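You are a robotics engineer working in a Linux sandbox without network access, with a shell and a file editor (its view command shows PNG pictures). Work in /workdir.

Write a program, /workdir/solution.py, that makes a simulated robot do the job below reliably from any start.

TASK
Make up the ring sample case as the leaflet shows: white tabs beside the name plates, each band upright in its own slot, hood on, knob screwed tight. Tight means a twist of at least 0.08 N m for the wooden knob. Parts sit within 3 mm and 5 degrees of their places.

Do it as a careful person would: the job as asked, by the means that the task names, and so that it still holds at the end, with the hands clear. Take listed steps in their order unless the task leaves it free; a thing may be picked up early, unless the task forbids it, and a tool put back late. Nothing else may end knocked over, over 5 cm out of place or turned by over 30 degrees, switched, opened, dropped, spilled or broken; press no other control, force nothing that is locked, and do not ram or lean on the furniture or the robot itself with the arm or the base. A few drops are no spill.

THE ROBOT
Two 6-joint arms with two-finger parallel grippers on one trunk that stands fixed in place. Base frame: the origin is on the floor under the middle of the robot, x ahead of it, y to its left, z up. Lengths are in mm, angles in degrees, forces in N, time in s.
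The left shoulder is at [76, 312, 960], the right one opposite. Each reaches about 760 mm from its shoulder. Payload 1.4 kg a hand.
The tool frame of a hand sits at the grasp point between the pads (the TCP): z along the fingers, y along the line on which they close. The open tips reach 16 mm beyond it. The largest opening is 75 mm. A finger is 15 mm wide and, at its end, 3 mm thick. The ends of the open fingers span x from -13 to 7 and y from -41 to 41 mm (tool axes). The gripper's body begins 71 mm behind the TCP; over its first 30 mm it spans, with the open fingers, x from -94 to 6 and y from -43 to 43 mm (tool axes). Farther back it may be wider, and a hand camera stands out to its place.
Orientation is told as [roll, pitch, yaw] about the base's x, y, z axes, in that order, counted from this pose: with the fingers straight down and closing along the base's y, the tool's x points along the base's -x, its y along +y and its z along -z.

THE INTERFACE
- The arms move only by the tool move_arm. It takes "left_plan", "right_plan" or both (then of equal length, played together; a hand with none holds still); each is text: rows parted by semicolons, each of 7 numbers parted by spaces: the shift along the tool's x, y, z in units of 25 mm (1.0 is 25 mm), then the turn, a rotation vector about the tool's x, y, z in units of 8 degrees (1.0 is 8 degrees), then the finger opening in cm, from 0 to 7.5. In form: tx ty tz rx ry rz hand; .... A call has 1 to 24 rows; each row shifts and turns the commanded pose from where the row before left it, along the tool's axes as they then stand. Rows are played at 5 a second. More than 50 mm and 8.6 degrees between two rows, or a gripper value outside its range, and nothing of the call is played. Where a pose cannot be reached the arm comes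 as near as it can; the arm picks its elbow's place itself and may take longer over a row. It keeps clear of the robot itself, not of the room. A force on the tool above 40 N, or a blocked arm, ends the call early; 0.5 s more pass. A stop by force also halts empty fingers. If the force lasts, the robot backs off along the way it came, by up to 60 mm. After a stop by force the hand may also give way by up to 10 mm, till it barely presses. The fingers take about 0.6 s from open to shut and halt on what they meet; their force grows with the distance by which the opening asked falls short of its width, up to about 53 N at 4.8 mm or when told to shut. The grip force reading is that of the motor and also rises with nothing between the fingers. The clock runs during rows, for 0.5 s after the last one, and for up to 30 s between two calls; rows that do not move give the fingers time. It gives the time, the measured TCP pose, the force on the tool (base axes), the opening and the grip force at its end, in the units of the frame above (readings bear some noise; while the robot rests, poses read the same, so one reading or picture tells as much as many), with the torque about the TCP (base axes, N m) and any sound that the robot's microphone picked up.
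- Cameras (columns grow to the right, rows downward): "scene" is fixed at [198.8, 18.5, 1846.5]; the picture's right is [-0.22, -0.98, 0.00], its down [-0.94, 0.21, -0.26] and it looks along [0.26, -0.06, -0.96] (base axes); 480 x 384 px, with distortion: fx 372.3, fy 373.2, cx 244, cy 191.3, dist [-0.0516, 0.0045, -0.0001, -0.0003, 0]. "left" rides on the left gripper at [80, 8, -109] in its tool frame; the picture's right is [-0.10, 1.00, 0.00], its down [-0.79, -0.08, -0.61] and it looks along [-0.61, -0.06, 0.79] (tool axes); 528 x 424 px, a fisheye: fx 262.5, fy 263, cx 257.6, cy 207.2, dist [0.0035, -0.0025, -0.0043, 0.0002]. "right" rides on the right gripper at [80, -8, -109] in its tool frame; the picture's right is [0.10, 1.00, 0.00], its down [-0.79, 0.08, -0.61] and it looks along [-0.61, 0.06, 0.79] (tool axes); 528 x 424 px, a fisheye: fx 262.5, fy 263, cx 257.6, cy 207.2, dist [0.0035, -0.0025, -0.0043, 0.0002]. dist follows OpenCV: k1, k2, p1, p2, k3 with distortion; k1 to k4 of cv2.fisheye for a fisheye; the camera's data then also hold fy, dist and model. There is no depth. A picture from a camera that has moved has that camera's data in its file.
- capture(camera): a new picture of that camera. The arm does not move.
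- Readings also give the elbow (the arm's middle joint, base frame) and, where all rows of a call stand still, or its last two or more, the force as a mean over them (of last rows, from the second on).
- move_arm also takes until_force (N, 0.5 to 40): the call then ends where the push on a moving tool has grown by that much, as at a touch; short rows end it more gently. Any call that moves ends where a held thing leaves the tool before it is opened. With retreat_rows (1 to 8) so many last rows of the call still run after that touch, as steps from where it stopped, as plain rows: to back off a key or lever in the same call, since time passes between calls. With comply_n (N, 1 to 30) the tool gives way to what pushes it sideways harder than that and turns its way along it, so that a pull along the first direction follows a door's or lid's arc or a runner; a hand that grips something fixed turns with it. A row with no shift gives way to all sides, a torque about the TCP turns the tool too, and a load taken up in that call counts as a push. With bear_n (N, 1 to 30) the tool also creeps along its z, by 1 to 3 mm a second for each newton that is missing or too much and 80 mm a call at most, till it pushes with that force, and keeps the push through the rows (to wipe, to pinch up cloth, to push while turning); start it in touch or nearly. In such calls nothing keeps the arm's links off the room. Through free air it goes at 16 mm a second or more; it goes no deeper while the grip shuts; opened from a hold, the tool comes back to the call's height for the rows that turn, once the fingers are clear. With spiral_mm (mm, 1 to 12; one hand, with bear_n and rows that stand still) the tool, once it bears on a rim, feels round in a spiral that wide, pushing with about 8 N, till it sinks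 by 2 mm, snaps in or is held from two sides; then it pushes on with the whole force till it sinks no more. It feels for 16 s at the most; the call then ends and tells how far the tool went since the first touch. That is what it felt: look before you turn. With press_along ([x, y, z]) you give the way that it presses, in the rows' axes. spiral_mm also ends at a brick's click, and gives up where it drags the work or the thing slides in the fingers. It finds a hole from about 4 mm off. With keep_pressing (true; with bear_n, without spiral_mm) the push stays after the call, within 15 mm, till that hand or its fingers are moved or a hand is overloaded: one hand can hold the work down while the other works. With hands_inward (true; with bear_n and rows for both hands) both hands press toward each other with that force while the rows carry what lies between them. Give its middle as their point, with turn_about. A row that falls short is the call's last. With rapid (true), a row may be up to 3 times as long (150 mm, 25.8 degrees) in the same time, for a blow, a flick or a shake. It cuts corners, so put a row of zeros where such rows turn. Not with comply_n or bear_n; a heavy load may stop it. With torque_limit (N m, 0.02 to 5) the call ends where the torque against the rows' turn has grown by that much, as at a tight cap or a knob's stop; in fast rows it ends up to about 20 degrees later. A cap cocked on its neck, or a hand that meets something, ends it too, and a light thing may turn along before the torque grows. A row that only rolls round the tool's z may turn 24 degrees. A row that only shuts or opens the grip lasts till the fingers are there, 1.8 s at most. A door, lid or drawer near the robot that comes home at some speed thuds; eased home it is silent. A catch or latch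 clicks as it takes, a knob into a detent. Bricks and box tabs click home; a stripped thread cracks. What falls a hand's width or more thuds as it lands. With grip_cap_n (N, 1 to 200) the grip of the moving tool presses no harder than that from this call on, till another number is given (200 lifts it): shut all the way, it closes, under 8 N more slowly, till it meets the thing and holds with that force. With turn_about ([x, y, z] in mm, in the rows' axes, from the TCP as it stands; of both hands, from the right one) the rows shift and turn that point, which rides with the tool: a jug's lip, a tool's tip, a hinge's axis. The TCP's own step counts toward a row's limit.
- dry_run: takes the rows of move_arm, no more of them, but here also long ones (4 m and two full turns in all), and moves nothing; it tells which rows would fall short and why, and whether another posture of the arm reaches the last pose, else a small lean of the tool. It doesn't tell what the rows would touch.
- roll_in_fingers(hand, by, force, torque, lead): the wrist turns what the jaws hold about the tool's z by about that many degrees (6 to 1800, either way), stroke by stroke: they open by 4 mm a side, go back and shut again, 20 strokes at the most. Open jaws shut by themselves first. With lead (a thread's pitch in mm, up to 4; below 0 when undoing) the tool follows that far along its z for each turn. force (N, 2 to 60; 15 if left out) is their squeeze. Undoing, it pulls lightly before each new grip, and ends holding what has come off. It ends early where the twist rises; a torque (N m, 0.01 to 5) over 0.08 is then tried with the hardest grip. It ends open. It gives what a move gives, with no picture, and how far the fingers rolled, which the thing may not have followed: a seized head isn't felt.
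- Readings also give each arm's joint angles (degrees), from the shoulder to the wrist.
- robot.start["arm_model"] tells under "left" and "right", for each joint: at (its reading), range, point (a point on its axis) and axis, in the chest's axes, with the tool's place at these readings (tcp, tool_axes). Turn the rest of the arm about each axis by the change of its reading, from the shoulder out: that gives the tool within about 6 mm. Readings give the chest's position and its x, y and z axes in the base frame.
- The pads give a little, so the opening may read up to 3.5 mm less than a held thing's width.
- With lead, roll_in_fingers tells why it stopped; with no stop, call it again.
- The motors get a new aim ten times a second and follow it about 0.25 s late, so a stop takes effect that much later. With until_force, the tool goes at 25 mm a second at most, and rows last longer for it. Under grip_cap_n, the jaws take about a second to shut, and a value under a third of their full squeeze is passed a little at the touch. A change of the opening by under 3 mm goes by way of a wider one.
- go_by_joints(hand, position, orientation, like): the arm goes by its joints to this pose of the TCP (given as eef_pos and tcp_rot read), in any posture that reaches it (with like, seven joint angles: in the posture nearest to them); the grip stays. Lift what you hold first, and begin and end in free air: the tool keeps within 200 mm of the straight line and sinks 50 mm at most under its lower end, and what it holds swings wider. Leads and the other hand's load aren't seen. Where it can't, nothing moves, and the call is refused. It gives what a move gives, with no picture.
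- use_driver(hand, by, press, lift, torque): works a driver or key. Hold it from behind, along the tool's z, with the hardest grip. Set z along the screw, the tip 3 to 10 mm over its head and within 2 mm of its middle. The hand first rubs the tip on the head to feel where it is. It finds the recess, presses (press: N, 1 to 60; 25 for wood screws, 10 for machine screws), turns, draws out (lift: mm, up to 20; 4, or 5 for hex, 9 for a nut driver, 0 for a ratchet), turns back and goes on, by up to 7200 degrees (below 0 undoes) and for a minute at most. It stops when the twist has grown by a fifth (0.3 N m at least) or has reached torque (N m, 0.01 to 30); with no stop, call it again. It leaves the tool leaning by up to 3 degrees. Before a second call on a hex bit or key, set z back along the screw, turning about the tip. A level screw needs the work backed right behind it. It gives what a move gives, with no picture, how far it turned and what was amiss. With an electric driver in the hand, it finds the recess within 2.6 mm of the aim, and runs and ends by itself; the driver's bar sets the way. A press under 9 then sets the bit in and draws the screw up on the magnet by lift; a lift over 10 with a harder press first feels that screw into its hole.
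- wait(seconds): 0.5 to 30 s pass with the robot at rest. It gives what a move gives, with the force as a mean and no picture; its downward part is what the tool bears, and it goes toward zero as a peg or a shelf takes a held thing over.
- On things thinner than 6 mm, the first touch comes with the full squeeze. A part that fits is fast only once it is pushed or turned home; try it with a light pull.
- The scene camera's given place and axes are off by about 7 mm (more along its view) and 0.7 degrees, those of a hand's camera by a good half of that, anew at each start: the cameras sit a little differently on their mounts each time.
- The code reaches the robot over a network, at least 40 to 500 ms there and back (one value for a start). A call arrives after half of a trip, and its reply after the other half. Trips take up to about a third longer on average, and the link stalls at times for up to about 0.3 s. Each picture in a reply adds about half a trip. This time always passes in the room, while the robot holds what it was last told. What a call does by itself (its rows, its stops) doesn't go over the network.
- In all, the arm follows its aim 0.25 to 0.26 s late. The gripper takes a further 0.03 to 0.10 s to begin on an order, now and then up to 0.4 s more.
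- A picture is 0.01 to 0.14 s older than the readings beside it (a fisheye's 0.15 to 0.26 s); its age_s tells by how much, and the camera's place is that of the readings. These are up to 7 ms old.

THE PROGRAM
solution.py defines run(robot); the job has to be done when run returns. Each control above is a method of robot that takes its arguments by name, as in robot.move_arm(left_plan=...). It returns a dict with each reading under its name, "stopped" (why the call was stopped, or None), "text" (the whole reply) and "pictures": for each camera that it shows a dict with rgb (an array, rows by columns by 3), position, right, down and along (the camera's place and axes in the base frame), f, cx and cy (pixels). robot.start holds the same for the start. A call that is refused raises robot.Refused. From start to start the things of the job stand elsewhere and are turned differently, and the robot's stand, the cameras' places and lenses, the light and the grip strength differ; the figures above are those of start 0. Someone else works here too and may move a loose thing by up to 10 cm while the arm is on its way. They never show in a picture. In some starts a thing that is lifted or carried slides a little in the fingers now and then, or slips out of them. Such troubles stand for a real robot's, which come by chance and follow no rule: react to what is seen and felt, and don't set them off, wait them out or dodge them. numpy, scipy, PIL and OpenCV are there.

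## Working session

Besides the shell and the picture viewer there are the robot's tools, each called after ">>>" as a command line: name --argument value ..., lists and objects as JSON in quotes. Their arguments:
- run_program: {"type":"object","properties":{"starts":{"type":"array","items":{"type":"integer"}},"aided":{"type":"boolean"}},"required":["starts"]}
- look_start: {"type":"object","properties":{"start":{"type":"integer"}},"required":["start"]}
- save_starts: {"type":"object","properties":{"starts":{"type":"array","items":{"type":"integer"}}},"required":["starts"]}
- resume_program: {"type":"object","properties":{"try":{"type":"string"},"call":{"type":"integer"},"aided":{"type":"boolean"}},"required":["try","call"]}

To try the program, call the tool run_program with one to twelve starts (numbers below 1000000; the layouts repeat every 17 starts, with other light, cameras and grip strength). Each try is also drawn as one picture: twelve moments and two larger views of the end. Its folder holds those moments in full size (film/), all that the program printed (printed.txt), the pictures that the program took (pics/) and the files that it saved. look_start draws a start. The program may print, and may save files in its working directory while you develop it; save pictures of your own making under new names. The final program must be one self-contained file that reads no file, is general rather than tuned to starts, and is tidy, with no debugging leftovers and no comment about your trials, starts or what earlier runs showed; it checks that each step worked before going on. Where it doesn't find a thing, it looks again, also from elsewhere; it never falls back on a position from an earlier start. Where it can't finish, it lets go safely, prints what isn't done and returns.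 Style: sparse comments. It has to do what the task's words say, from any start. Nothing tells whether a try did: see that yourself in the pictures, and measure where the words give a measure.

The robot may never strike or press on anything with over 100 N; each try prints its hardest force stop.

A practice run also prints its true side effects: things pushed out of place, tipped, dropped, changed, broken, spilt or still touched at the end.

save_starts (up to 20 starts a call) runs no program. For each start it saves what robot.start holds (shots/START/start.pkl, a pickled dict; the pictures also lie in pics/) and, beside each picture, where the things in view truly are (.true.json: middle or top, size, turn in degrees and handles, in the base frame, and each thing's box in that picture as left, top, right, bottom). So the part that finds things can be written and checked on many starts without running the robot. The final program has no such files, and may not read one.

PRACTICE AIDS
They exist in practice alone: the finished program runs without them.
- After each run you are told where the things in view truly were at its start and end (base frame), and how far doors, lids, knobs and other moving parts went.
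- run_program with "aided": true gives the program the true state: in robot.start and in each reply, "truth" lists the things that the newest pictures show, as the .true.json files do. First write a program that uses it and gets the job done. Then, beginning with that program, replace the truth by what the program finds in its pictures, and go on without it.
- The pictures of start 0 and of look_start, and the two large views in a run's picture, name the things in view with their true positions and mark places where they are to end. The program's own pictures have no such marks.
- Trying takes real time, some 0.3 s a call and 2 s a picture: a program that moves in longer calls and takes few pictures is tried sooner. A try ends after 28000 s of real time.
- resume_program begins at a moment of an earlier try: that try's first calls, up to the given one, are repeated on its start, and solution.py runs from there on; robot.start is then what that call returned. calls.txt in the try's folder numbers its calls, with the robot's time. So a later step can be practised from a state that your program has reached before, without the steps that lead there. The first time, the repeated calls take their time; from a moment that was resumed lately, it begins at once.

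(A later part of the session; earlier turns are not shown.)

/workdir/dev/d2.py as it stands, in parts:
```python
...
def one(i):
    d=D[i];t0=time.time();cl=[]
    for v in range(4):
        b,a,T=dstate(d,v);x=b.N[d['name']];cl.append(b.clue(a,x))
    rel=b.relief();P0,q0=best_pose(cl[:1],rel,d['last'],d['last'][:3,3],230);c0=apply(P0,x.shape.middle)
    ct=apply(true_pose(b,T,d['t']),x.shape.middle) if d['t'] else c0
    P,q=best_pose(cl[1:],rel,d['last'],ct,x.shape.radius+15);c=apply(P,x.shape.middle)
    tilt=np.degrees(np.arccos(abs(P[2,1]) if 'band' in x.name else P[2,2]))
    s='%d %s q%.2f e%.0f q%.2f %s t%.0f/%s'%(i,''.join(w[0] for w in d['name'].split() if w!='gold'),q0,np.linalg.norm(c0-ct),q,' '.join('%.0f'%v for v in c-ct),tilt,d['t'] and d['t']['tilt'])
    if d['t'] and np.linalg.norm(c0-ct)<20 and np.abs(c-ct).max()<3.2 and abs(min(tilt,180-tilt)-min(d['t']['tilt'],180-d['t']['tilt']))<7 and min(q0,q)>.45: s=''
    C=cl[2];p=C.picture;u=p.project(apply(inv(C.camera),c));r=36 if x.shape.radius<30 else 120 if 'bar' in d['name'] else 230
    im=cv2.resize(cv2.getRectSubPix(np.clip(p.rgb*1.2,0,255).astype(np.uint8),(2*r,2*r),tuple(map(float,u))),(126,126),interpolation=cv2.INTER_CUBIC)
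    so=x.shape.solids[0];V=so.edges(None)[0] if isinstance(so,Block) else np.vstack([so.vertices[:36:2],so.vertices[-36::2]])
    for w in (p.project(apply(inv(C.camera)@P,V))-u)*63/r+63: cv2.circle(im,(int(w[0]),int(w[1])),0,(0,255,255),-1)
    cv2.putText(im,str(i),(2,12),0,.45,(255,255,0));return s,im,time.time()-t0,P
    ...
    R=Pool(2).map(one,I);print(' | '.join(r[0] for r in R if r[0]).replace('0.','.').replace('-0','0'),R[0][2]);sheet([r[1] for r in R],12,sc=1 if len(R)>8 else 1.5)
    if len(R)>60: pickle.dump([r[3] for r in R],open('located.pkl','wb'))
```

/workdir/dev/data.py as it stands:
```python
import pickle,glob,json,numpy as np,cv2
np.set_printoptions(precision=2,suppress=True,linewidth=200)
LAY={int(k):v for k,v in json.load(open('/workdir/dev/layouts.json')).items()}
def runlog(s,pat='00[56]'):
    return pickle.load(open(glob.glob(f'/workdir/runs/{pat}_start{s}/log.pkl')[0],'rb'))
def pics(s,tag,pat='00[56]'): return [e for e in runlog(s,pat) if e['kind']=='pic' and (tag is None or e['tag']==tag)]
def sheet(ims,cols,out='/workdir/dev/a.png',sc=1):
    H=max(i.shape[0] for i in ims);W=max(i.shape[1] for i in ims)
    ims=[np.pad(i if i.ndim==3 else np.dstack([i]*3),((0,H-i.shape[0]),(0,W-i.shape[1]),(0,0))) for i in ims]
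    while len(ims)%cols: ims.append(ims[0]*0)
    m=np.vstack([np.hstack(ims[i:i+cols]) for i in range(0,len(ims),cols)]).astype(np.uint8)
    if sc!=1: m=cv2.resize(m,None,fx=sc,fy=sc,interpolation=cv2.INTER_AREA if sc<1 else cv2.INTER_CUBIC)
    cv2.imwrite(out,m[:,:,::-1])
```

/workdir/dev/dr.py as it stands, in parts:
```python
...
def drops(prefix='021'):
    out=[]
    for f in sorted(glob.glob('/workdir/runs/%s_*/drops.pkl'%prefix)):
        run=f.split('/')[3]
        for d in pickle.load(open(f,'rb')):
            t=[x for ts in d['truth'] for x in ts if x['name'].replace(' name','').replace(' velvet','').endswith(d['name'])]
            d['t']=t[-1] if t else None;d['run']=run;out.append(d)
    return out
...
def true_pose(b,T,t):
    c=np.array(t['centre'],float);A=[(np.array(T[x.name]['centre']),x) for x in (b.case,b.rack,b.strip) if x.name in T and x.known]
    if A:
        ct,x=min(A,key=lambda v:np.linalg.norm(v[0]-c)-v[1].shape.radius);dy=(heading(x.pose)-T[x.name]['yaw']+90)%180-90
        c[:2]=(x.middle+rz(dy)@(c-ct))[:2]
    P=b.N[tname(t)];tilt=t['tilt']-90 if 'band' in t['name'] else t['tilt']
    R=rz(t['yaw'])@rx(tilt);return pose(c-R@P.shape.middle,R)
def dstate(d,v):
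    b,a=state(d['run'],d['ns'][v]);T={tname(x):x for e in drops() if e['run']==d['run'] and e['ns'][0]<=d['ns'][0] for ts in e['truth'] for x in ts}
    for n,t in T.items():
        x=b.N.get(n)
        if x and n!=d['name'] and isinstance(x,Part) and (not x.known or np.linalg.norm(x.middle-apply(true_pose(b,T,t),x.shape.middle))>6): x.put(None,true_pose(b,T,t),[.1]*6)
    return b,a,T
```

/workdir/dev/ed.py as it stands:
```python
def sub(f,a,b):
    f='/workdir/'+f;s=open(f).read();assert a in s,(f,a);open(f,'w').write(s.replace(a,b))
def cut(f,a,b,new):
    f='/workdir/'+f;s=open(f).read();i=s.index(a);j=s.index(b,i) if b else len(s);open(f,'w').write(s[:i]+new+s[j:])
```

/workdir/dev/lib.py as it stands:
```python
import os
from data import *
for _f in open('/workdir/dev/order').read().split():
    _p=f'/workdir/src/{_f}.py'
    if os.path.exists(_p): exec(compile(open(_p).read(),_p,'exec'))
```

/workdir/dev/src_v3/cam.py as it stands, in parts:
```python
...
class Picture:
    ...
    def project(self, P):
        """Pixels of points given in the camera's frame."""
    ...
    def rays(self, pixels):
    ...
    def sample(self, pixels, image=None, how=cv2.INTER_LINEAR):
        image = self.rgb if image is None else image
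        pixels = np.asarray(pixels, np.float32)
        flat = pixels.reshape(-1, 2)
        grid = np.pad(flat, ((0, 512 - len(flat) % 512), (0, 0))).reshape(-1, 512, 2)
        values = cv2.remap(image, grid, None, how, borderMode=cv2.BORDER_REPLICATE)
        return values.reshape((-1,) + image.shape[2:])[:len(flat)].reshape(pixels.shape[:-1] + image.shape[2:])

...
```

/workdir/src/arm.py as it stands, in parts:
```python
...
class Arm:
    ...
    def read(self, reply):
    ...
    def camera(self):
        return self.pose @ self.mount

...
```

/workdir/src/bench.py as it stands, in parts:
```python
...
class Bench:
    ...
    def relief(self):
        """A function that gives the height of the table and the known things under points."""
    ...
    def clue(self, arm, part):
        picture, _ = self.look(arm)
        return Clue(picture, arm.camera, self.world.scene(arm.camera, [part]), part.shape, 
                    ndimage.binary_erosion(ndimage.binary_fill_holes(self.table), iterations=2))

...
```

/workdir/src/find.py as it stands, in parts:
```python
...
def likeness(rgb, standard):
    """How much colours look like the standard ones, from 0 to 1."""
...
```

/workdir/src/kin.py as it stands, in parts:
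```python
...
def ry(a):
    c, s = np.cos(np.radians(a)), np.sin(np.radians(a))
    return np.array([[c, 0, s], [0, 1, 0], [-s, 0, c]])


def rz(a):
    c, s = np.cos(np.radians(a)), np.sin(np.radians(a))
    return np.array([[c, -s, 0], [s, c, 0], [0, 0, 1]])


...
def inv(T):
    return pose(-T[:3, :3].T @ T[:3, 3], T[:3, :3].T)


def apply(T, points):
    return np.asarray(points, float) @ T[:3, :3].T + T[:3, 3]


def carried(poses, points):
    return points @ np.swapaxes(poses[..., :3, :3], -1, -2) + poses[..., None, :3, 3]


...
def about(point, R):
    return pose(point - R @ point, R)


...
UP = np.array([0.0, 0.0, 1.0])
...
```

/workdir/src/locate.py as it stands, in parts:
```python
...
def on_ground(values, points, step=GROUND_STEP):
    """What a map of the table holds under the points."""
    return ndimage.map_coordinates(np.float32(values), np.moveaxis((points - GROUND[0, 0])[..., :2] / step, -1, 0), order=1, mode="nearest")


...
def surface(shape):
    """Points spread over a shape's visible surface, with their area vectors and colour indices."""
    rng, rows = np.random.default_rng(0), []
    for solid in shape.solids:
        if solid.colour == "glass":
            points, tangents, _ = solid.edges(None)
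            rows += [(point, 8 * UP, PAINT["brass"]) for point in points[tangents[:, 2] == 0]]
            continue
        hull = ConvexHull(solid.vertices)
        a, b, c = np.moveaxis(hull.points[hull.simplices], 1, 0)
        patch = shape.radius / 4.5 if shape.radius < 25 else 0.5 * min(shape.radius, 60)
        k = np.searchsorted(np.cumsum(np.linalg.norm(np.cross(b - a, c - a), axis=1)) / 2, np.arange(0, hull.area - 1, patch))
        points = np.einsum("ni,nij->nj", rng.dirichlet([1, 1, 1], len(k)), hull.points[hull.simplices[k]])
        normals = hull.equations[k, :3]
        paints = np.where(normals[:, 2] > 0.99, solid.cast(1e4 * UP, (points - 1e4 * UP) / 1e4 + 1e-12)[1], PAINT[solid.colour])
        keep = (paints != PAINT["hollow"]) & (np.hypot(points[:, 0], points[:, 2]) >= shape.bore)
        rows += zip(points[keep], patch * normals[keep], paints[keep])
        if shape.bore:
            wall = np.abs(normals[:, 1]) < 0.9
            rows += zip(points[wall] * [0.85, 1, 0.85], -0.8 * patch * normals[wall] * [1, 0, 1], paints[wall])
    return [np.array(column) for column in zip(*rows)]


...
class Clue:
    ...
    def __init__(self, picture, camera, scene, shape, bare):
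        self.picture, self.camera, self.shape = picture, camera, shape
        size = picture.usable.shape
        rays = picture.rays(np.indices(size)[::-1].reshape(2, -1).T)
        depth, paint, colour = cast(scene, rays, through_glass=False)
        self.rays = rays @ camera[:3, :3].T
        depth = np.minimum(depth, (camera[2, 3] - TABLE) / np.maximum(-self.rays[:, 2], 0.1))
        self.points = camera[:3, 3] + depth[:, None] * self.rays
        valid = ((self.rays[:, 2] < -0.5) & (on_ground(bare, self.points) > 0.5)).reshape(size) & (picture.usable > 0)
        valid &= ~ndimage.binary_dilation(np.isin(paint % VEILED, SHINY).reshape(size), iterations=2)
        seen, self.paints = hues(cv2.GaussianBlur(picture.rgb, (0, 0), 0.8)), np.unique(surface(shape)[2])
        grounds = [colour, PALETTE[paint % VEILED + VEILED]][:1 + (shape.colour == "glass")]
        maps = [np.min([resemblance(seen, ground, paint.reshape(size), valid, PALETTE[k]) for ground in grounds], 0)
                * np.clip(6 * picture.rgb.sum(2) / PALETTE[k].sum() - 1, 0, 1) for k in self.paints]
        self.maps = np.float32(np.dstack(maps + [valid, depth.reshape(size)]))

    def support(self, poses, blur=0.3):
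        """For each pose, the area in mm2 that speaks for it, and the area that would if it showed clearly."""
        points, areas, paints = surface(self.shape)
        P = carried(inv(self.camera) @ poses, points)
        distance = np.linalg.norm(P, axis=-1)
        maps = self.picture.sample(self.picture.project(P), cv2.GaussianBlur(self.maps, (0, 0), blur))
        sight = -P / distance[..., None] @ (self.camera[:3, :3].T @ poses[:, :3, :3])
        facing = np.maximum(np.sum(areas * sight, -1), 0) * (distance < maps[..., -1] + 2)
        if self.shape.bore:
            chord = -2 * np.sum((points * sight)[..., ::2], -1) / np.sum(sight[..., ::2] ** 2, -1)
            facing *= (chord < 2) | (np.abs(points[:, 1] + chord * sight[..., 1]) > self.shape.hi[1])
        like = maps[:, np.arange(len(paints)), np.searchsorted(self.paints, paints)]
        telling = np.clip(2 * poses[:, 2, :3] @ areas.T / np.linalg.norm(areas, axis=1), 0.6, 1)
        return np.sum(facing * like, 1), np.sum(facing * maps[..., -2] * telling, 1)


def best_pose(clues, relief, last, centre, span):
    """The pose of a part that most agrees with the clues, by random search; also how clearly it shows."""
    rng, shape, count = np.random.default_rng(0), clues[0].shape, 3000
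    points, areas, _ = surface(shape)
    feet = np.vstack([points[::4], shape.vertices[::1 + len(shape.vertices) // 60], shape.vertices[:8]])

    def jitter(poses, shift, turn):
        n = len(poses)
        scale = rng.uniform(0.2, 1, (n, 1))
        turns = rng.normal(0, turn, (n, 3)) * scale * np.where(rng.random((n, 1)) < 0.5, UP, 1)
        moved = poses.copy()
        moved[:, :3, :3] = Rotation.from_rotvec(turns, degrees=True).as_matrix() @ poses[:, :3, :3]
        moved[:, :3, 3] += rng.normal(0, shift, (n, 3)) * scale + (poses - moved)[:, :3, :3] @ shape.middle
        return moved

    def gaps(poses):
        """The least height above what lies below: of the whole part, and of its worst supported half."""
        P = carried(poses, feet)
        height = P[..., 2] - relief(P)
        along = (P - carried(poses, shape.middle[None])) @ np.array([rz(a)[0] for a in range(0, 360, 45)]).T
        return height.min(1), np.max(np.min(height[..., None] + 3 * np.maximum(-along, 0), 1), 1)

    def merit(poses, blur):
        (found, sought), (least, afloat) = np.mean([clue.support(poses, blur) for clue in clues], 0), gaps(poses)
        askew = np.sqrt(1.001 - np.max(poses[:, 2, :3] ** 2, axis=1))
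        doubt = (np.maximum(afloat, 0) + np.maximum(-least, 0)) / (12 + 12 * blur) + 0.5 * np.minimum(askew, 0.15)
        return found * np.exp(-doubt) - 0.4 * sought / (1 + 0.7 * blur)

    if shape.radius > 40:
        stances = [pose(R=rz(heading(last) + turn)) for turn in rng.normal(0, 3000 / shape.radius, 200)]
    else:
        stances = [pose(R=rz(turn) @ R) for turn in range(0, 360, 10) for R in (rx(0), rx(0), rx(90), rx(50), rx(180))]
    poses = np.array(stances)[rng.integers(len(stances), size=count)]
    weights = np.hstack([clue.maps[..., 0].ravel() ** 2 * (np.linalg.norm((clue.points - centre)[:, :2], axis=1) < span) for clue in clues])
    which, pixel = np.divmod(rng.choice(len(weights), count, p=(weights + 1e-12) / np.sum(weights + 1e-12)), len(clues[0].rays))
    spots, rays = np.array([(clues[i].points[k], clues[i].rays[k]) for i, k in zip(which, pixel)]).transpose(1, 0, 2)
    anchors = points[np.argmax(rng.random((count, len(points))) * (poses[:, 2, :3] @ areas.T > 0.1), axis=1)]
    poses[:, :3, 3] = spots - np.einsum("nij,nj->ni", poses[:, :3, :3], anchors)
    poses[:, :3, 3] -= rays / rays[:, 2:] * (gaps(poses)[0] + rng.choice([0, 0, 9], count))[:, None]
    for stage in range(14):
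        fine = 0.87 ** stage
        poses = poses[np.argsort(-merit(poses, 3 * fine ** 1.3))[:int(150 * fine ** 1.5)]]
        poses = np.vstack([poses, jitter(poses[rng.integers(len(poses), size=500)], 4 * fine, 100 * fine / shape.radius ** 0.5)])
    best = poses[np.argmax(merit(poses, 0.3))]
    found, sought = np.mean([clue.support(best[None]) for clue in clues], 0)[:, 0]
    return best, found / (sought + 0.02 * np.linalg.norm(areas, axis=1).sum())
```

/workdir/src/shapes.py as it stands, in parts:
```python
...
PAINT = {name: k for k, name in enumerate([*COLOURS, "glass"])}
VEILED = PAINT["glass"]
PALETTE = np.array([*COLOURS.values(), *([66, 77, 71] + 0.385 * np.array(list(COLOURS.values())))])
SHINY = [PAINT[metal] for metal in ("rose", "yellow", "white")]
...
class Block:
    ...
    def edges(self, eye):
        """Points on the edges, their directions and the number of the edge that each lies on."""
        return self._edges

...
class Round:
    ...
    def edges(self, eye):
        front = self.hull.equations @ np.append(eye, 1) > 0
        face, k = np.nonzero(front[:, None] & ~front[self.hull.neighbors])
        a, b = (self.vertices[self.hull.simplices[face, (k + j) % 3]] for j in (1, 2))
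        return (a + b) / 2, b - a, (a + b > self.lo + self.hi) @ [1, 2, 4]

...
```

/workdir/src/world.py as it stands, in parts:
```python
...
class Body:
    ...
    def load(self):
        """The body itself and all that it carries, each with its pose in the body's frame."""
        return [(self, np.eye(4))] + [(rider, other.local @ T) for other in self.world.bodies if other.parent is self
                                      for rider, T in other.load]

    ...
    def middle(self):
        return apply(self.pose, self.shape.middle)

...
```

View /workdir/dev/a.png

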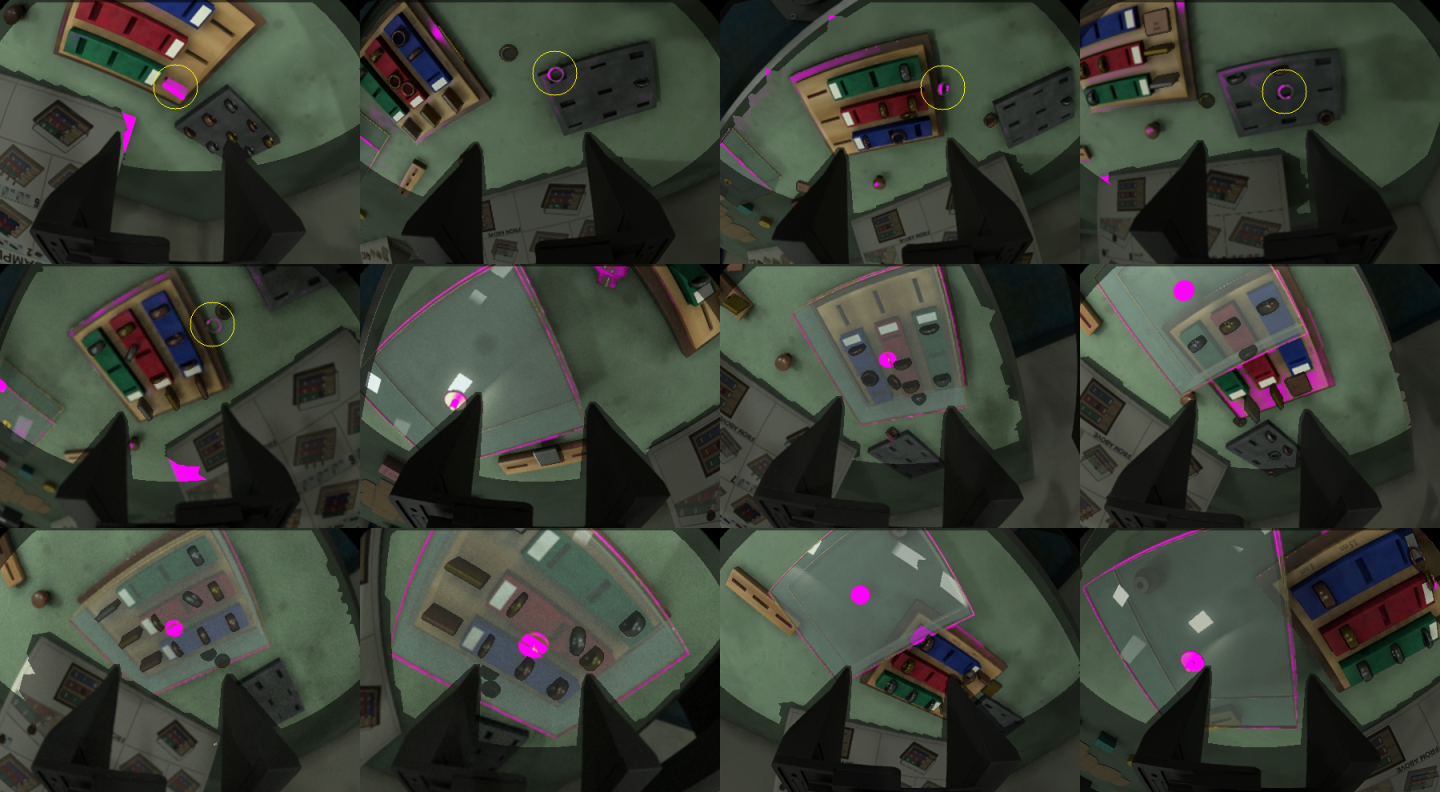

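```bash
cd /workdir/dev && python - <<'E'
from ed import *
sub('src/locate.py','''(point, 8 * UP, PAINT["brass"]) for point in points[tangents[:, 2] == 0]]''','''(point, 10 * UP, PAINT["brass"]) for point in solid.edges(None)[0] if point[2] == solid.hi[2]]''')
sub('src/locate.py','''            points, tangents, _ = solid.edges(None)
''','')
cut('src/locate.py','        valid = ((self.rays','        seen, self.paints','''        paint, usable = paint.reshape(size), picture.usable > 0
        over_table = on_ground(bare, self.points).reshape(size) > 0.5
        foreign = ndimage.binary_opening(usable & (paint == 0) & (likeness(cv2.blur(picture.rgb, (3, 3)), PALETTE[0]) < 0.4), iterations=3)
        foreign = ndimage.binary_propagation(foreign & ~over_table & (shape.radius < 40), mask=foreign)
        valid = usable & over_table & (self.rays[:, 2] < -0.5).reshape(size)
        valid &= ~ndimage.binary_dilation(foreign | np.isin(paint % VEILED, SHINY), iterations=2)
''')
sub('src/locate.py','ground, paint.reshape(size), valid','ground, paint, valid')
sub('src/locate.py','''        self.maps = np.float32(np.dstack(maps + [valid, depth.reshape(size)]))
''','''        self.maps = np.float32(np.dstack(maps + [valid, depth.reshape(size)]))

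    def around(self, poses):
        """For each pose, the area in mm2 that looks like the part in its whole neighbourhood."""
        line = np.linspace(-1.6, 1.6, 13) * min(self.shape.radius, 25)
        cells = np.stack(np.meshgrid(line, line, 0), -1).reshape(-1, 3) + carried(poses, self.shape.middle[None])
        like = self.picture.sample(self.picture.project(apply(inv(self.camera), cells)), cv2.blur(self.maps[..., 0], (7, 7)))
        return like.sum(1) * (line[1] - line[0]) ** 2
''')
sub('src/locate.py','''        maps = self.picture.sample(self.picture.project(P), cv2.GaussianBlur(self.maps, (0, 0), blur))
''','''        maps = cv2.GaussianBlur(cv2.dilate(self.maps, None, iterations=int(0.9 * blur)), (0, 0), blur)
        maps = self.picture.sample(self.picture.project(P), maps)
''')
sub('src/locate.py','''        return np.sum(facing * like, 1), np.sum(facing * maps[..., -2] * telling, 1)
''','''        found = np.sum(facing * like, 1)
        return found, np.sum(facing * maps[..., -2] * telling, 1) + 0.7 * np.maximum(self.around(poses) - 1.2 * found, 0)
''')
cut('src/locate.py','    def merit(poses','    if shape.radius > 40','''    def askew(poses):
        return np.max(np.abs(poses[:, 2, :3]), axis=1) < 0.99999

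    def merit(poses, blur):
        (found, sought), (least, afloat) = np.mean([clue.support(poses, blur) for clue in clues], 0), gaps(poses)
        doubt = (np.maximum(afloat, 0) + np.maximum(-least, 0)) / (9 + shape.radius / 5) / (1 + blur) + askew(poses) / shape.radius
        return found * np.exp(-doubt - np.sum((poses[:, :2, 3] - centre[:2]) ** 2, 1) / 220 ** 2) - 0.25 * sought

''')
cut('src/locate.py','        poses = poses[np.argsort(-merit','        poses = np.vstack([poses, jitter','''        poses = poses[np.argsort(-merit(poses, 3 * fine ** 1.3))]
        poses = np.vstack([poses[askew(poses) == kind][:int(80 * fine ** 1.5)] for kind in (False, True)])
''')
sub('src/locate.py','np.where(rng.random((n, 1)) < 0.5, UP, 1)','np.where((rng.random(n) < 0.25) | askew(poses), 1, UP[:, None]).T')
sub('dev/d2.py','np.arccos(abs(P[2,1]) if \'band\' in x.name else P[2,2])','np.arccos(.999999*(abs(P[2,1]) if \'band\' in x.name else P[2,2]))')
sub('dev/d2.py','min(q0,q)>.45','min(q0,q)>.4')
E
OMP_NUM_THREADS=1 timeout 570 python d2.py
```

```text
1 wp q.71 e4 q.60 1 0 4 t0/19 | 2 rp q.95 e4 q.87 2 -2 -1 t180/90 | 4 mrb q.70 e2 q.63 0 -1 -1 t83/90 | 9 nwb q.58 e69 q.37 0 0 -1 t61/112 | 10 h q.52 e0 q.52 0 1 0 t0/None | 16 mwb q.55 e161 q.29 1 1 1 t0/180 | 18 k q.77 e0 q.57 -1 -1 0 t180/None | 19 gb q.81 e6 q.81 0 0 4 t19/0 | 24 wrb q.58 e2 q.59 0 1 4 t90/90 | 26 wwb q.66 e0 q.60 -1 1 4 t90/90 | 28 h q.46 e0 q.50 0 0 0 t0/None | 30 wp q.59 e10 q.40 3 1 0 t180/0 | 36 wwb q.65 e2 q.57 1 0 3 t90/90 | 38 k q.94 e0 q.89 -4 -1 0 t0/None | 43 yp q.68 e15 q.89 1 0 -1 t166/0 | 48 wyb q.60 e2 q.63 1 1 5 t90/90 | 51 h q.53 e0 q.52 -1 1 0 t0/None | 52 h q.29 e0 q.52 -9 -8 22 t5/None | 56 nrb q.49 e2 q.56 2 1 0 t90/81 | 58 nyb q.30 e1 q.56 1 0 1 t0/180 | 59 mwb q.32 e3 q.30 1 0 -1 t90/90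 | 60 nwb q.37 e1 q.41 0 1 1 t0/180 | 61 h q.51 e0 q.00 126 -159 -13 t0/None | 64 nwb q.30 e154 q.52 1 1 1 t0/180 | 65 h q.31 e0 q.51 -2 -2 6 t2/None | 70 h q.38 e0 q.38 -4 -1 0 t8/None 7.0620338916778564
```

```bash
cd /workdir/dev && cat > d3.py <<'E'
from dr import *
import lib,inspect
src=open('/workdir/src/locate.py').read();src=src[src.index('def best_pose'):].replace('    best = poses[','    globals().update(MERIT=merit,GAPS=gaps,POSES=poses,ASK=askew)\n    best = poses[');exec(src)
np.set_printoptions(precision=2)
for i in map(int,sys.argv[1:]):
    d=drops()[i];cl=[]
    for v in range(4):
        b,a,T=dstate(d,v);x=b.N[d['name']];cl.append(b.clue(a,x))
    rel=b.relief()
    Pt=true_pose(b,T,d['t']) if d['t'] else best_pose(cl[:1],rel,d['last'],d['last'][:3,3],230)[0]
    P,q=best_pose(cl[1:],rel,d['last'],apply(Pt,x.shape.middle),x.shape.radius+15)
    L=POSES[~ASK(POSES)];L=L[np.argmax(MERIT(L,.3))];A=POSES[ASK(POSES)];A=A[np.argmax(MERIT(A,.3))];Q=np.array([L,A,Pt])
    print(i,'merit',MERIT(Q,.3),'f/s',*np.mean([c.support(Q) for c in cl[1:]],0).round(),'gaps',*GAPS(Q),A[2,:3])
E
OMP_NUM_THREADS=1 python d3.py 19 43 61 > /tmp/a.txt & OMP_NUM_THREADS=1 python d3.py 1 9 48 > /tmp/b.txt; wait; cat /tmp/a.txt /tmp/b.txt
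```

```text
19 merit [1896.92 1919.62 1830.01] f/s [2669. 2763. 2602.] [3084. 3143. 3087.] gaps [-0.01 -0.14  0.  ] [-0.01 -0.12  0.  ] [0.   0.33 0.94]
43 merit [227.61 229.82 197.44] f/s [292. 327. 265.] [256. 323. 270.] gaps [-0.01  0.03  0.  ] [-0.01  0.04  0.  ] [ 0.12  0.22 -0.97]
61 merit [  0.     0.   -95.59] f/s [ 0.  0. 39.] [  0.   0. 510.] gaps [ 3.71 -6.79  0.67] [3.71 8.21 7.99] [-0.08 -0.02  1.  ]
1 merit [153.75 151.43  15.97] f/s [245. 277. 159.] [364. 436. 336.] gaps [-0.    0.19 -3.01] [-0.    0.2   4.11] [-0.    0.28  0.96]
9 merit [  7.21  13.13 -35.61] f/s [38. 55.  4.] [123. 140. 150.] gaps [ -0.01   0.04 -11.31] [-0.01  1.12  1.58] [ 0.17 -0.48 -0.86]
48 merit [96.79 87.71 80.91] f/s [152. 150. 135.] [219. 211. 214.] gaps [ 0.04 -0.01 -0.13] [ 0.08  0.01 -0.12] [ 0.4   0.02 -0.92]
```

```bash
cd /workdir/dev && sed -n '/^def best_pose/,$p' ../src/locate.py | sed -n '5,22p'; cat >> d3.py <<'E'
    V=apply(A,x.shape.vertices);print(V,rel(V))
E
OMP_NUM_THREADS=1 python d3.py 19; sed -i '$d' d3.py
```

```text
    feet = np.vstack([points[::4], shape.vertices[::1 + len(shape.vertices) // 60], shape.vertices[:8]])

    def jitter(poses, shift, turn):
        n = len(poses)
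        scale = rng.uniform(0.2, 1, (n, 1))
        turns = rng.normal(0, turn, (n, 3)) * scale * np.where((rng.random(n) < 0.25) | askew(poses), 1, UP[:, None]).T
        moved = poses.copy()
        moved[:, :3, :3] = Rotation.from_rotvec(turns, degrees=True).as_matrix() @ poses[:, :3, :3]
        moved[:, :3, 3] += rng.normal(0, shift, (n, 3)) * scale + (poses - moved)[:, :3, :3] @ shape.middle
        return moved

    def gaps(poses):
        """The least height above what lies below: of the whole part, and of its worst supported half."""
        P = carried(poses, feet)
        height = P[..., 2] - relief(P)
        along = (P - carried(poses, shape.middle[None])) @ np.array([rz(a)[0] for a in range(0, 360, 45)]).T
        return height.min(1), np.max(np.min(height[..., None] + 3 * np.maximum(-along, 0), 1), 1)

19 merit [1896.92 1919.62 1830.01] f/s [2669. 2763. 2602.] [3084. 3143. 3087.] gaps [-0.01 -0.14  0.  ] [-0.01 -0.12  0.  ] [0.   0.33 0.94]
[[329.81  77.96 739.86]
 [332.51  71.98 758.75]
 [318.14 103.79 749.7 ]
 [320.84  97.8  768.6 ]
 [439.17 127.36 739.88]
 [441.87 121.37 758.78]
 [427.5  153.18 749.72]
 [430.2  147.2  768.62]] [740. 740. 740. 740. 740. 740. 740. 740.]
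```

```bash
cd /workdir/dev && python - <<'E'
from ed import *
sub('src/locate.py','''        along = (P - carried(poses, shape.middle[None])) @ np.array([rz(a)[0] for a in range(0, 360, 45)]).T
''','''        ways = np.dstack([poses[:, :2, :3], -poses[:, :2, :3]])
        along = (P - carried(poses, shape.middle[None]))[..., :2] @ (ways / (np.linalg.norm(ways, axis=1, keepdims=True) + 0.01))
''')
open('/workdir/src/locate.py','a').write('''

def right_way_up(clues, T):
    """A plate is nearly square; its name is written along the top edge of both faces."""
    variants = [T @ about(np.array([0, 0, 14]), ry(turn)) for turn in range(0, 360, 90)]

    def ink(T):
        total = 0.025 * T[2, 2]
        for clue in clues:
            eye = apply(inv(T), clue.camera[:3, 3]) - [0, 0, 14]
            face = np.stack(np.meshgrid(np.arange(-11, 11.1, 0.5), 2 * np.sign(eye[1]), np.arange(3, 25.1, 0.5)), -1)[0]
            light = np.log(clue.picture.sample(clue.picture.project(apply(inv(clue.camera) @ T, face))).sum(2) + 20)
            dark = cv2.morphologyEx(cv2.blur(light, (2, 2)), cv2.MORPH_BLACKHAT, np.ones((15, 15)))
            total += dark[10:-10, -10:-2].mean() * (abs(eye[1]) > 0.6 * np.linalg.norm(eye)) / len(clues)
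        return total

    return max(variants, key=ink)
''')
E
cat > d4.py <<'E'
from dr import *
src=open('/workdir/src/locate.py').read();src=src[src.index('def right_way_up'):].replace('    return max(var','    print([round(float(ink(T)),3) for T in variants],end=" ")\n    return max(var');exec(src)
L=pickle.load(open('located.pkl','rb'));ims=[]
for i,d in enumerate(drops()):
    if 'plate' not in d['name']: continue
    cl=[]
    for v in range(1,4):
        b,a,T=dstate(d,v);x=b.N[d['name']];cl.append(b.clue(a,x))
    print(i,end=' ');T=right_way_up(cl,L[i]);print('up %.1f'%T[2,2],d['t']['tilt'])
    C=max(cl,key=lambda c:abs(apply(inv(T),c.camera[:3,3])[1]));s=np.sign(apply(inv(T),C.camera[:3,3])[1])
    z,xx=np.meshgrid(np.arange(31,-3,-.3),np.arange(-18,18,.3),indexing='ij')
    ims.append(np.clip(1.2*C.picture.sample(C.picture.project(apply(inv(C.camera)@T,np.stack([-s*xx,2*s+0*z,z],-1)))),0,255))
sheet(ims,12,sc=1)
E
OMP_NUM_THREADS=1 python d4.py; cd ../runs; grep -c "w 21" 018*/out.txt 02*/out.txt | grep -v ":0"; grep -h -B1 "plan .* w 30 .*" 018*/out.txt 02*/out.txt | grep -c plate; grep -h "^  plan" 02*/out.txt | awk '{print int($2/20)*20}' | sort -n | uniq -c | tr '\n' ';'
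```

```text
1 [0.041, 0.006, -0.018, 0.004] up 1.0 19
2 [-0.025, -0.0, 0.025, 0.0] up 1.0 90
20 [-0.025, -0.0, 0.025, 0.0] up 1.0 0
22 [0.011, 0.016, 0.06, 0.007] up -0.0 90
23 [0.075, 0.035, 0.024, 0.018] up 0.0 90
30 [-0.025, -0.0, 0.025, 0.0] up 1.0 0
31 [0.015, 0.025, 0.075, 0.023] up -0.0 90
42 [-0.025, -0.0, 0.025, 0.0] up 1.0 0
43 [-0.012, 0.008, 0.04, 0.006] up 1.0 0
44 [0.016, 0.014, 0.082, 0.012] up -0.0 90
53 [-0.025, -0.0, 0.025, 0.0] up 1.0 0
54 [0.07, 0.029, 0.014, 0.012] up 0.0 90
018_start38/out.txt:4
021_start70/out.txt:1
021_start72/out.txt:2
0
    279 0;     22 20;      3 40;      3 60;      4 120;      2 140;      1 180;      1 200;      1 260;      2 360;
```

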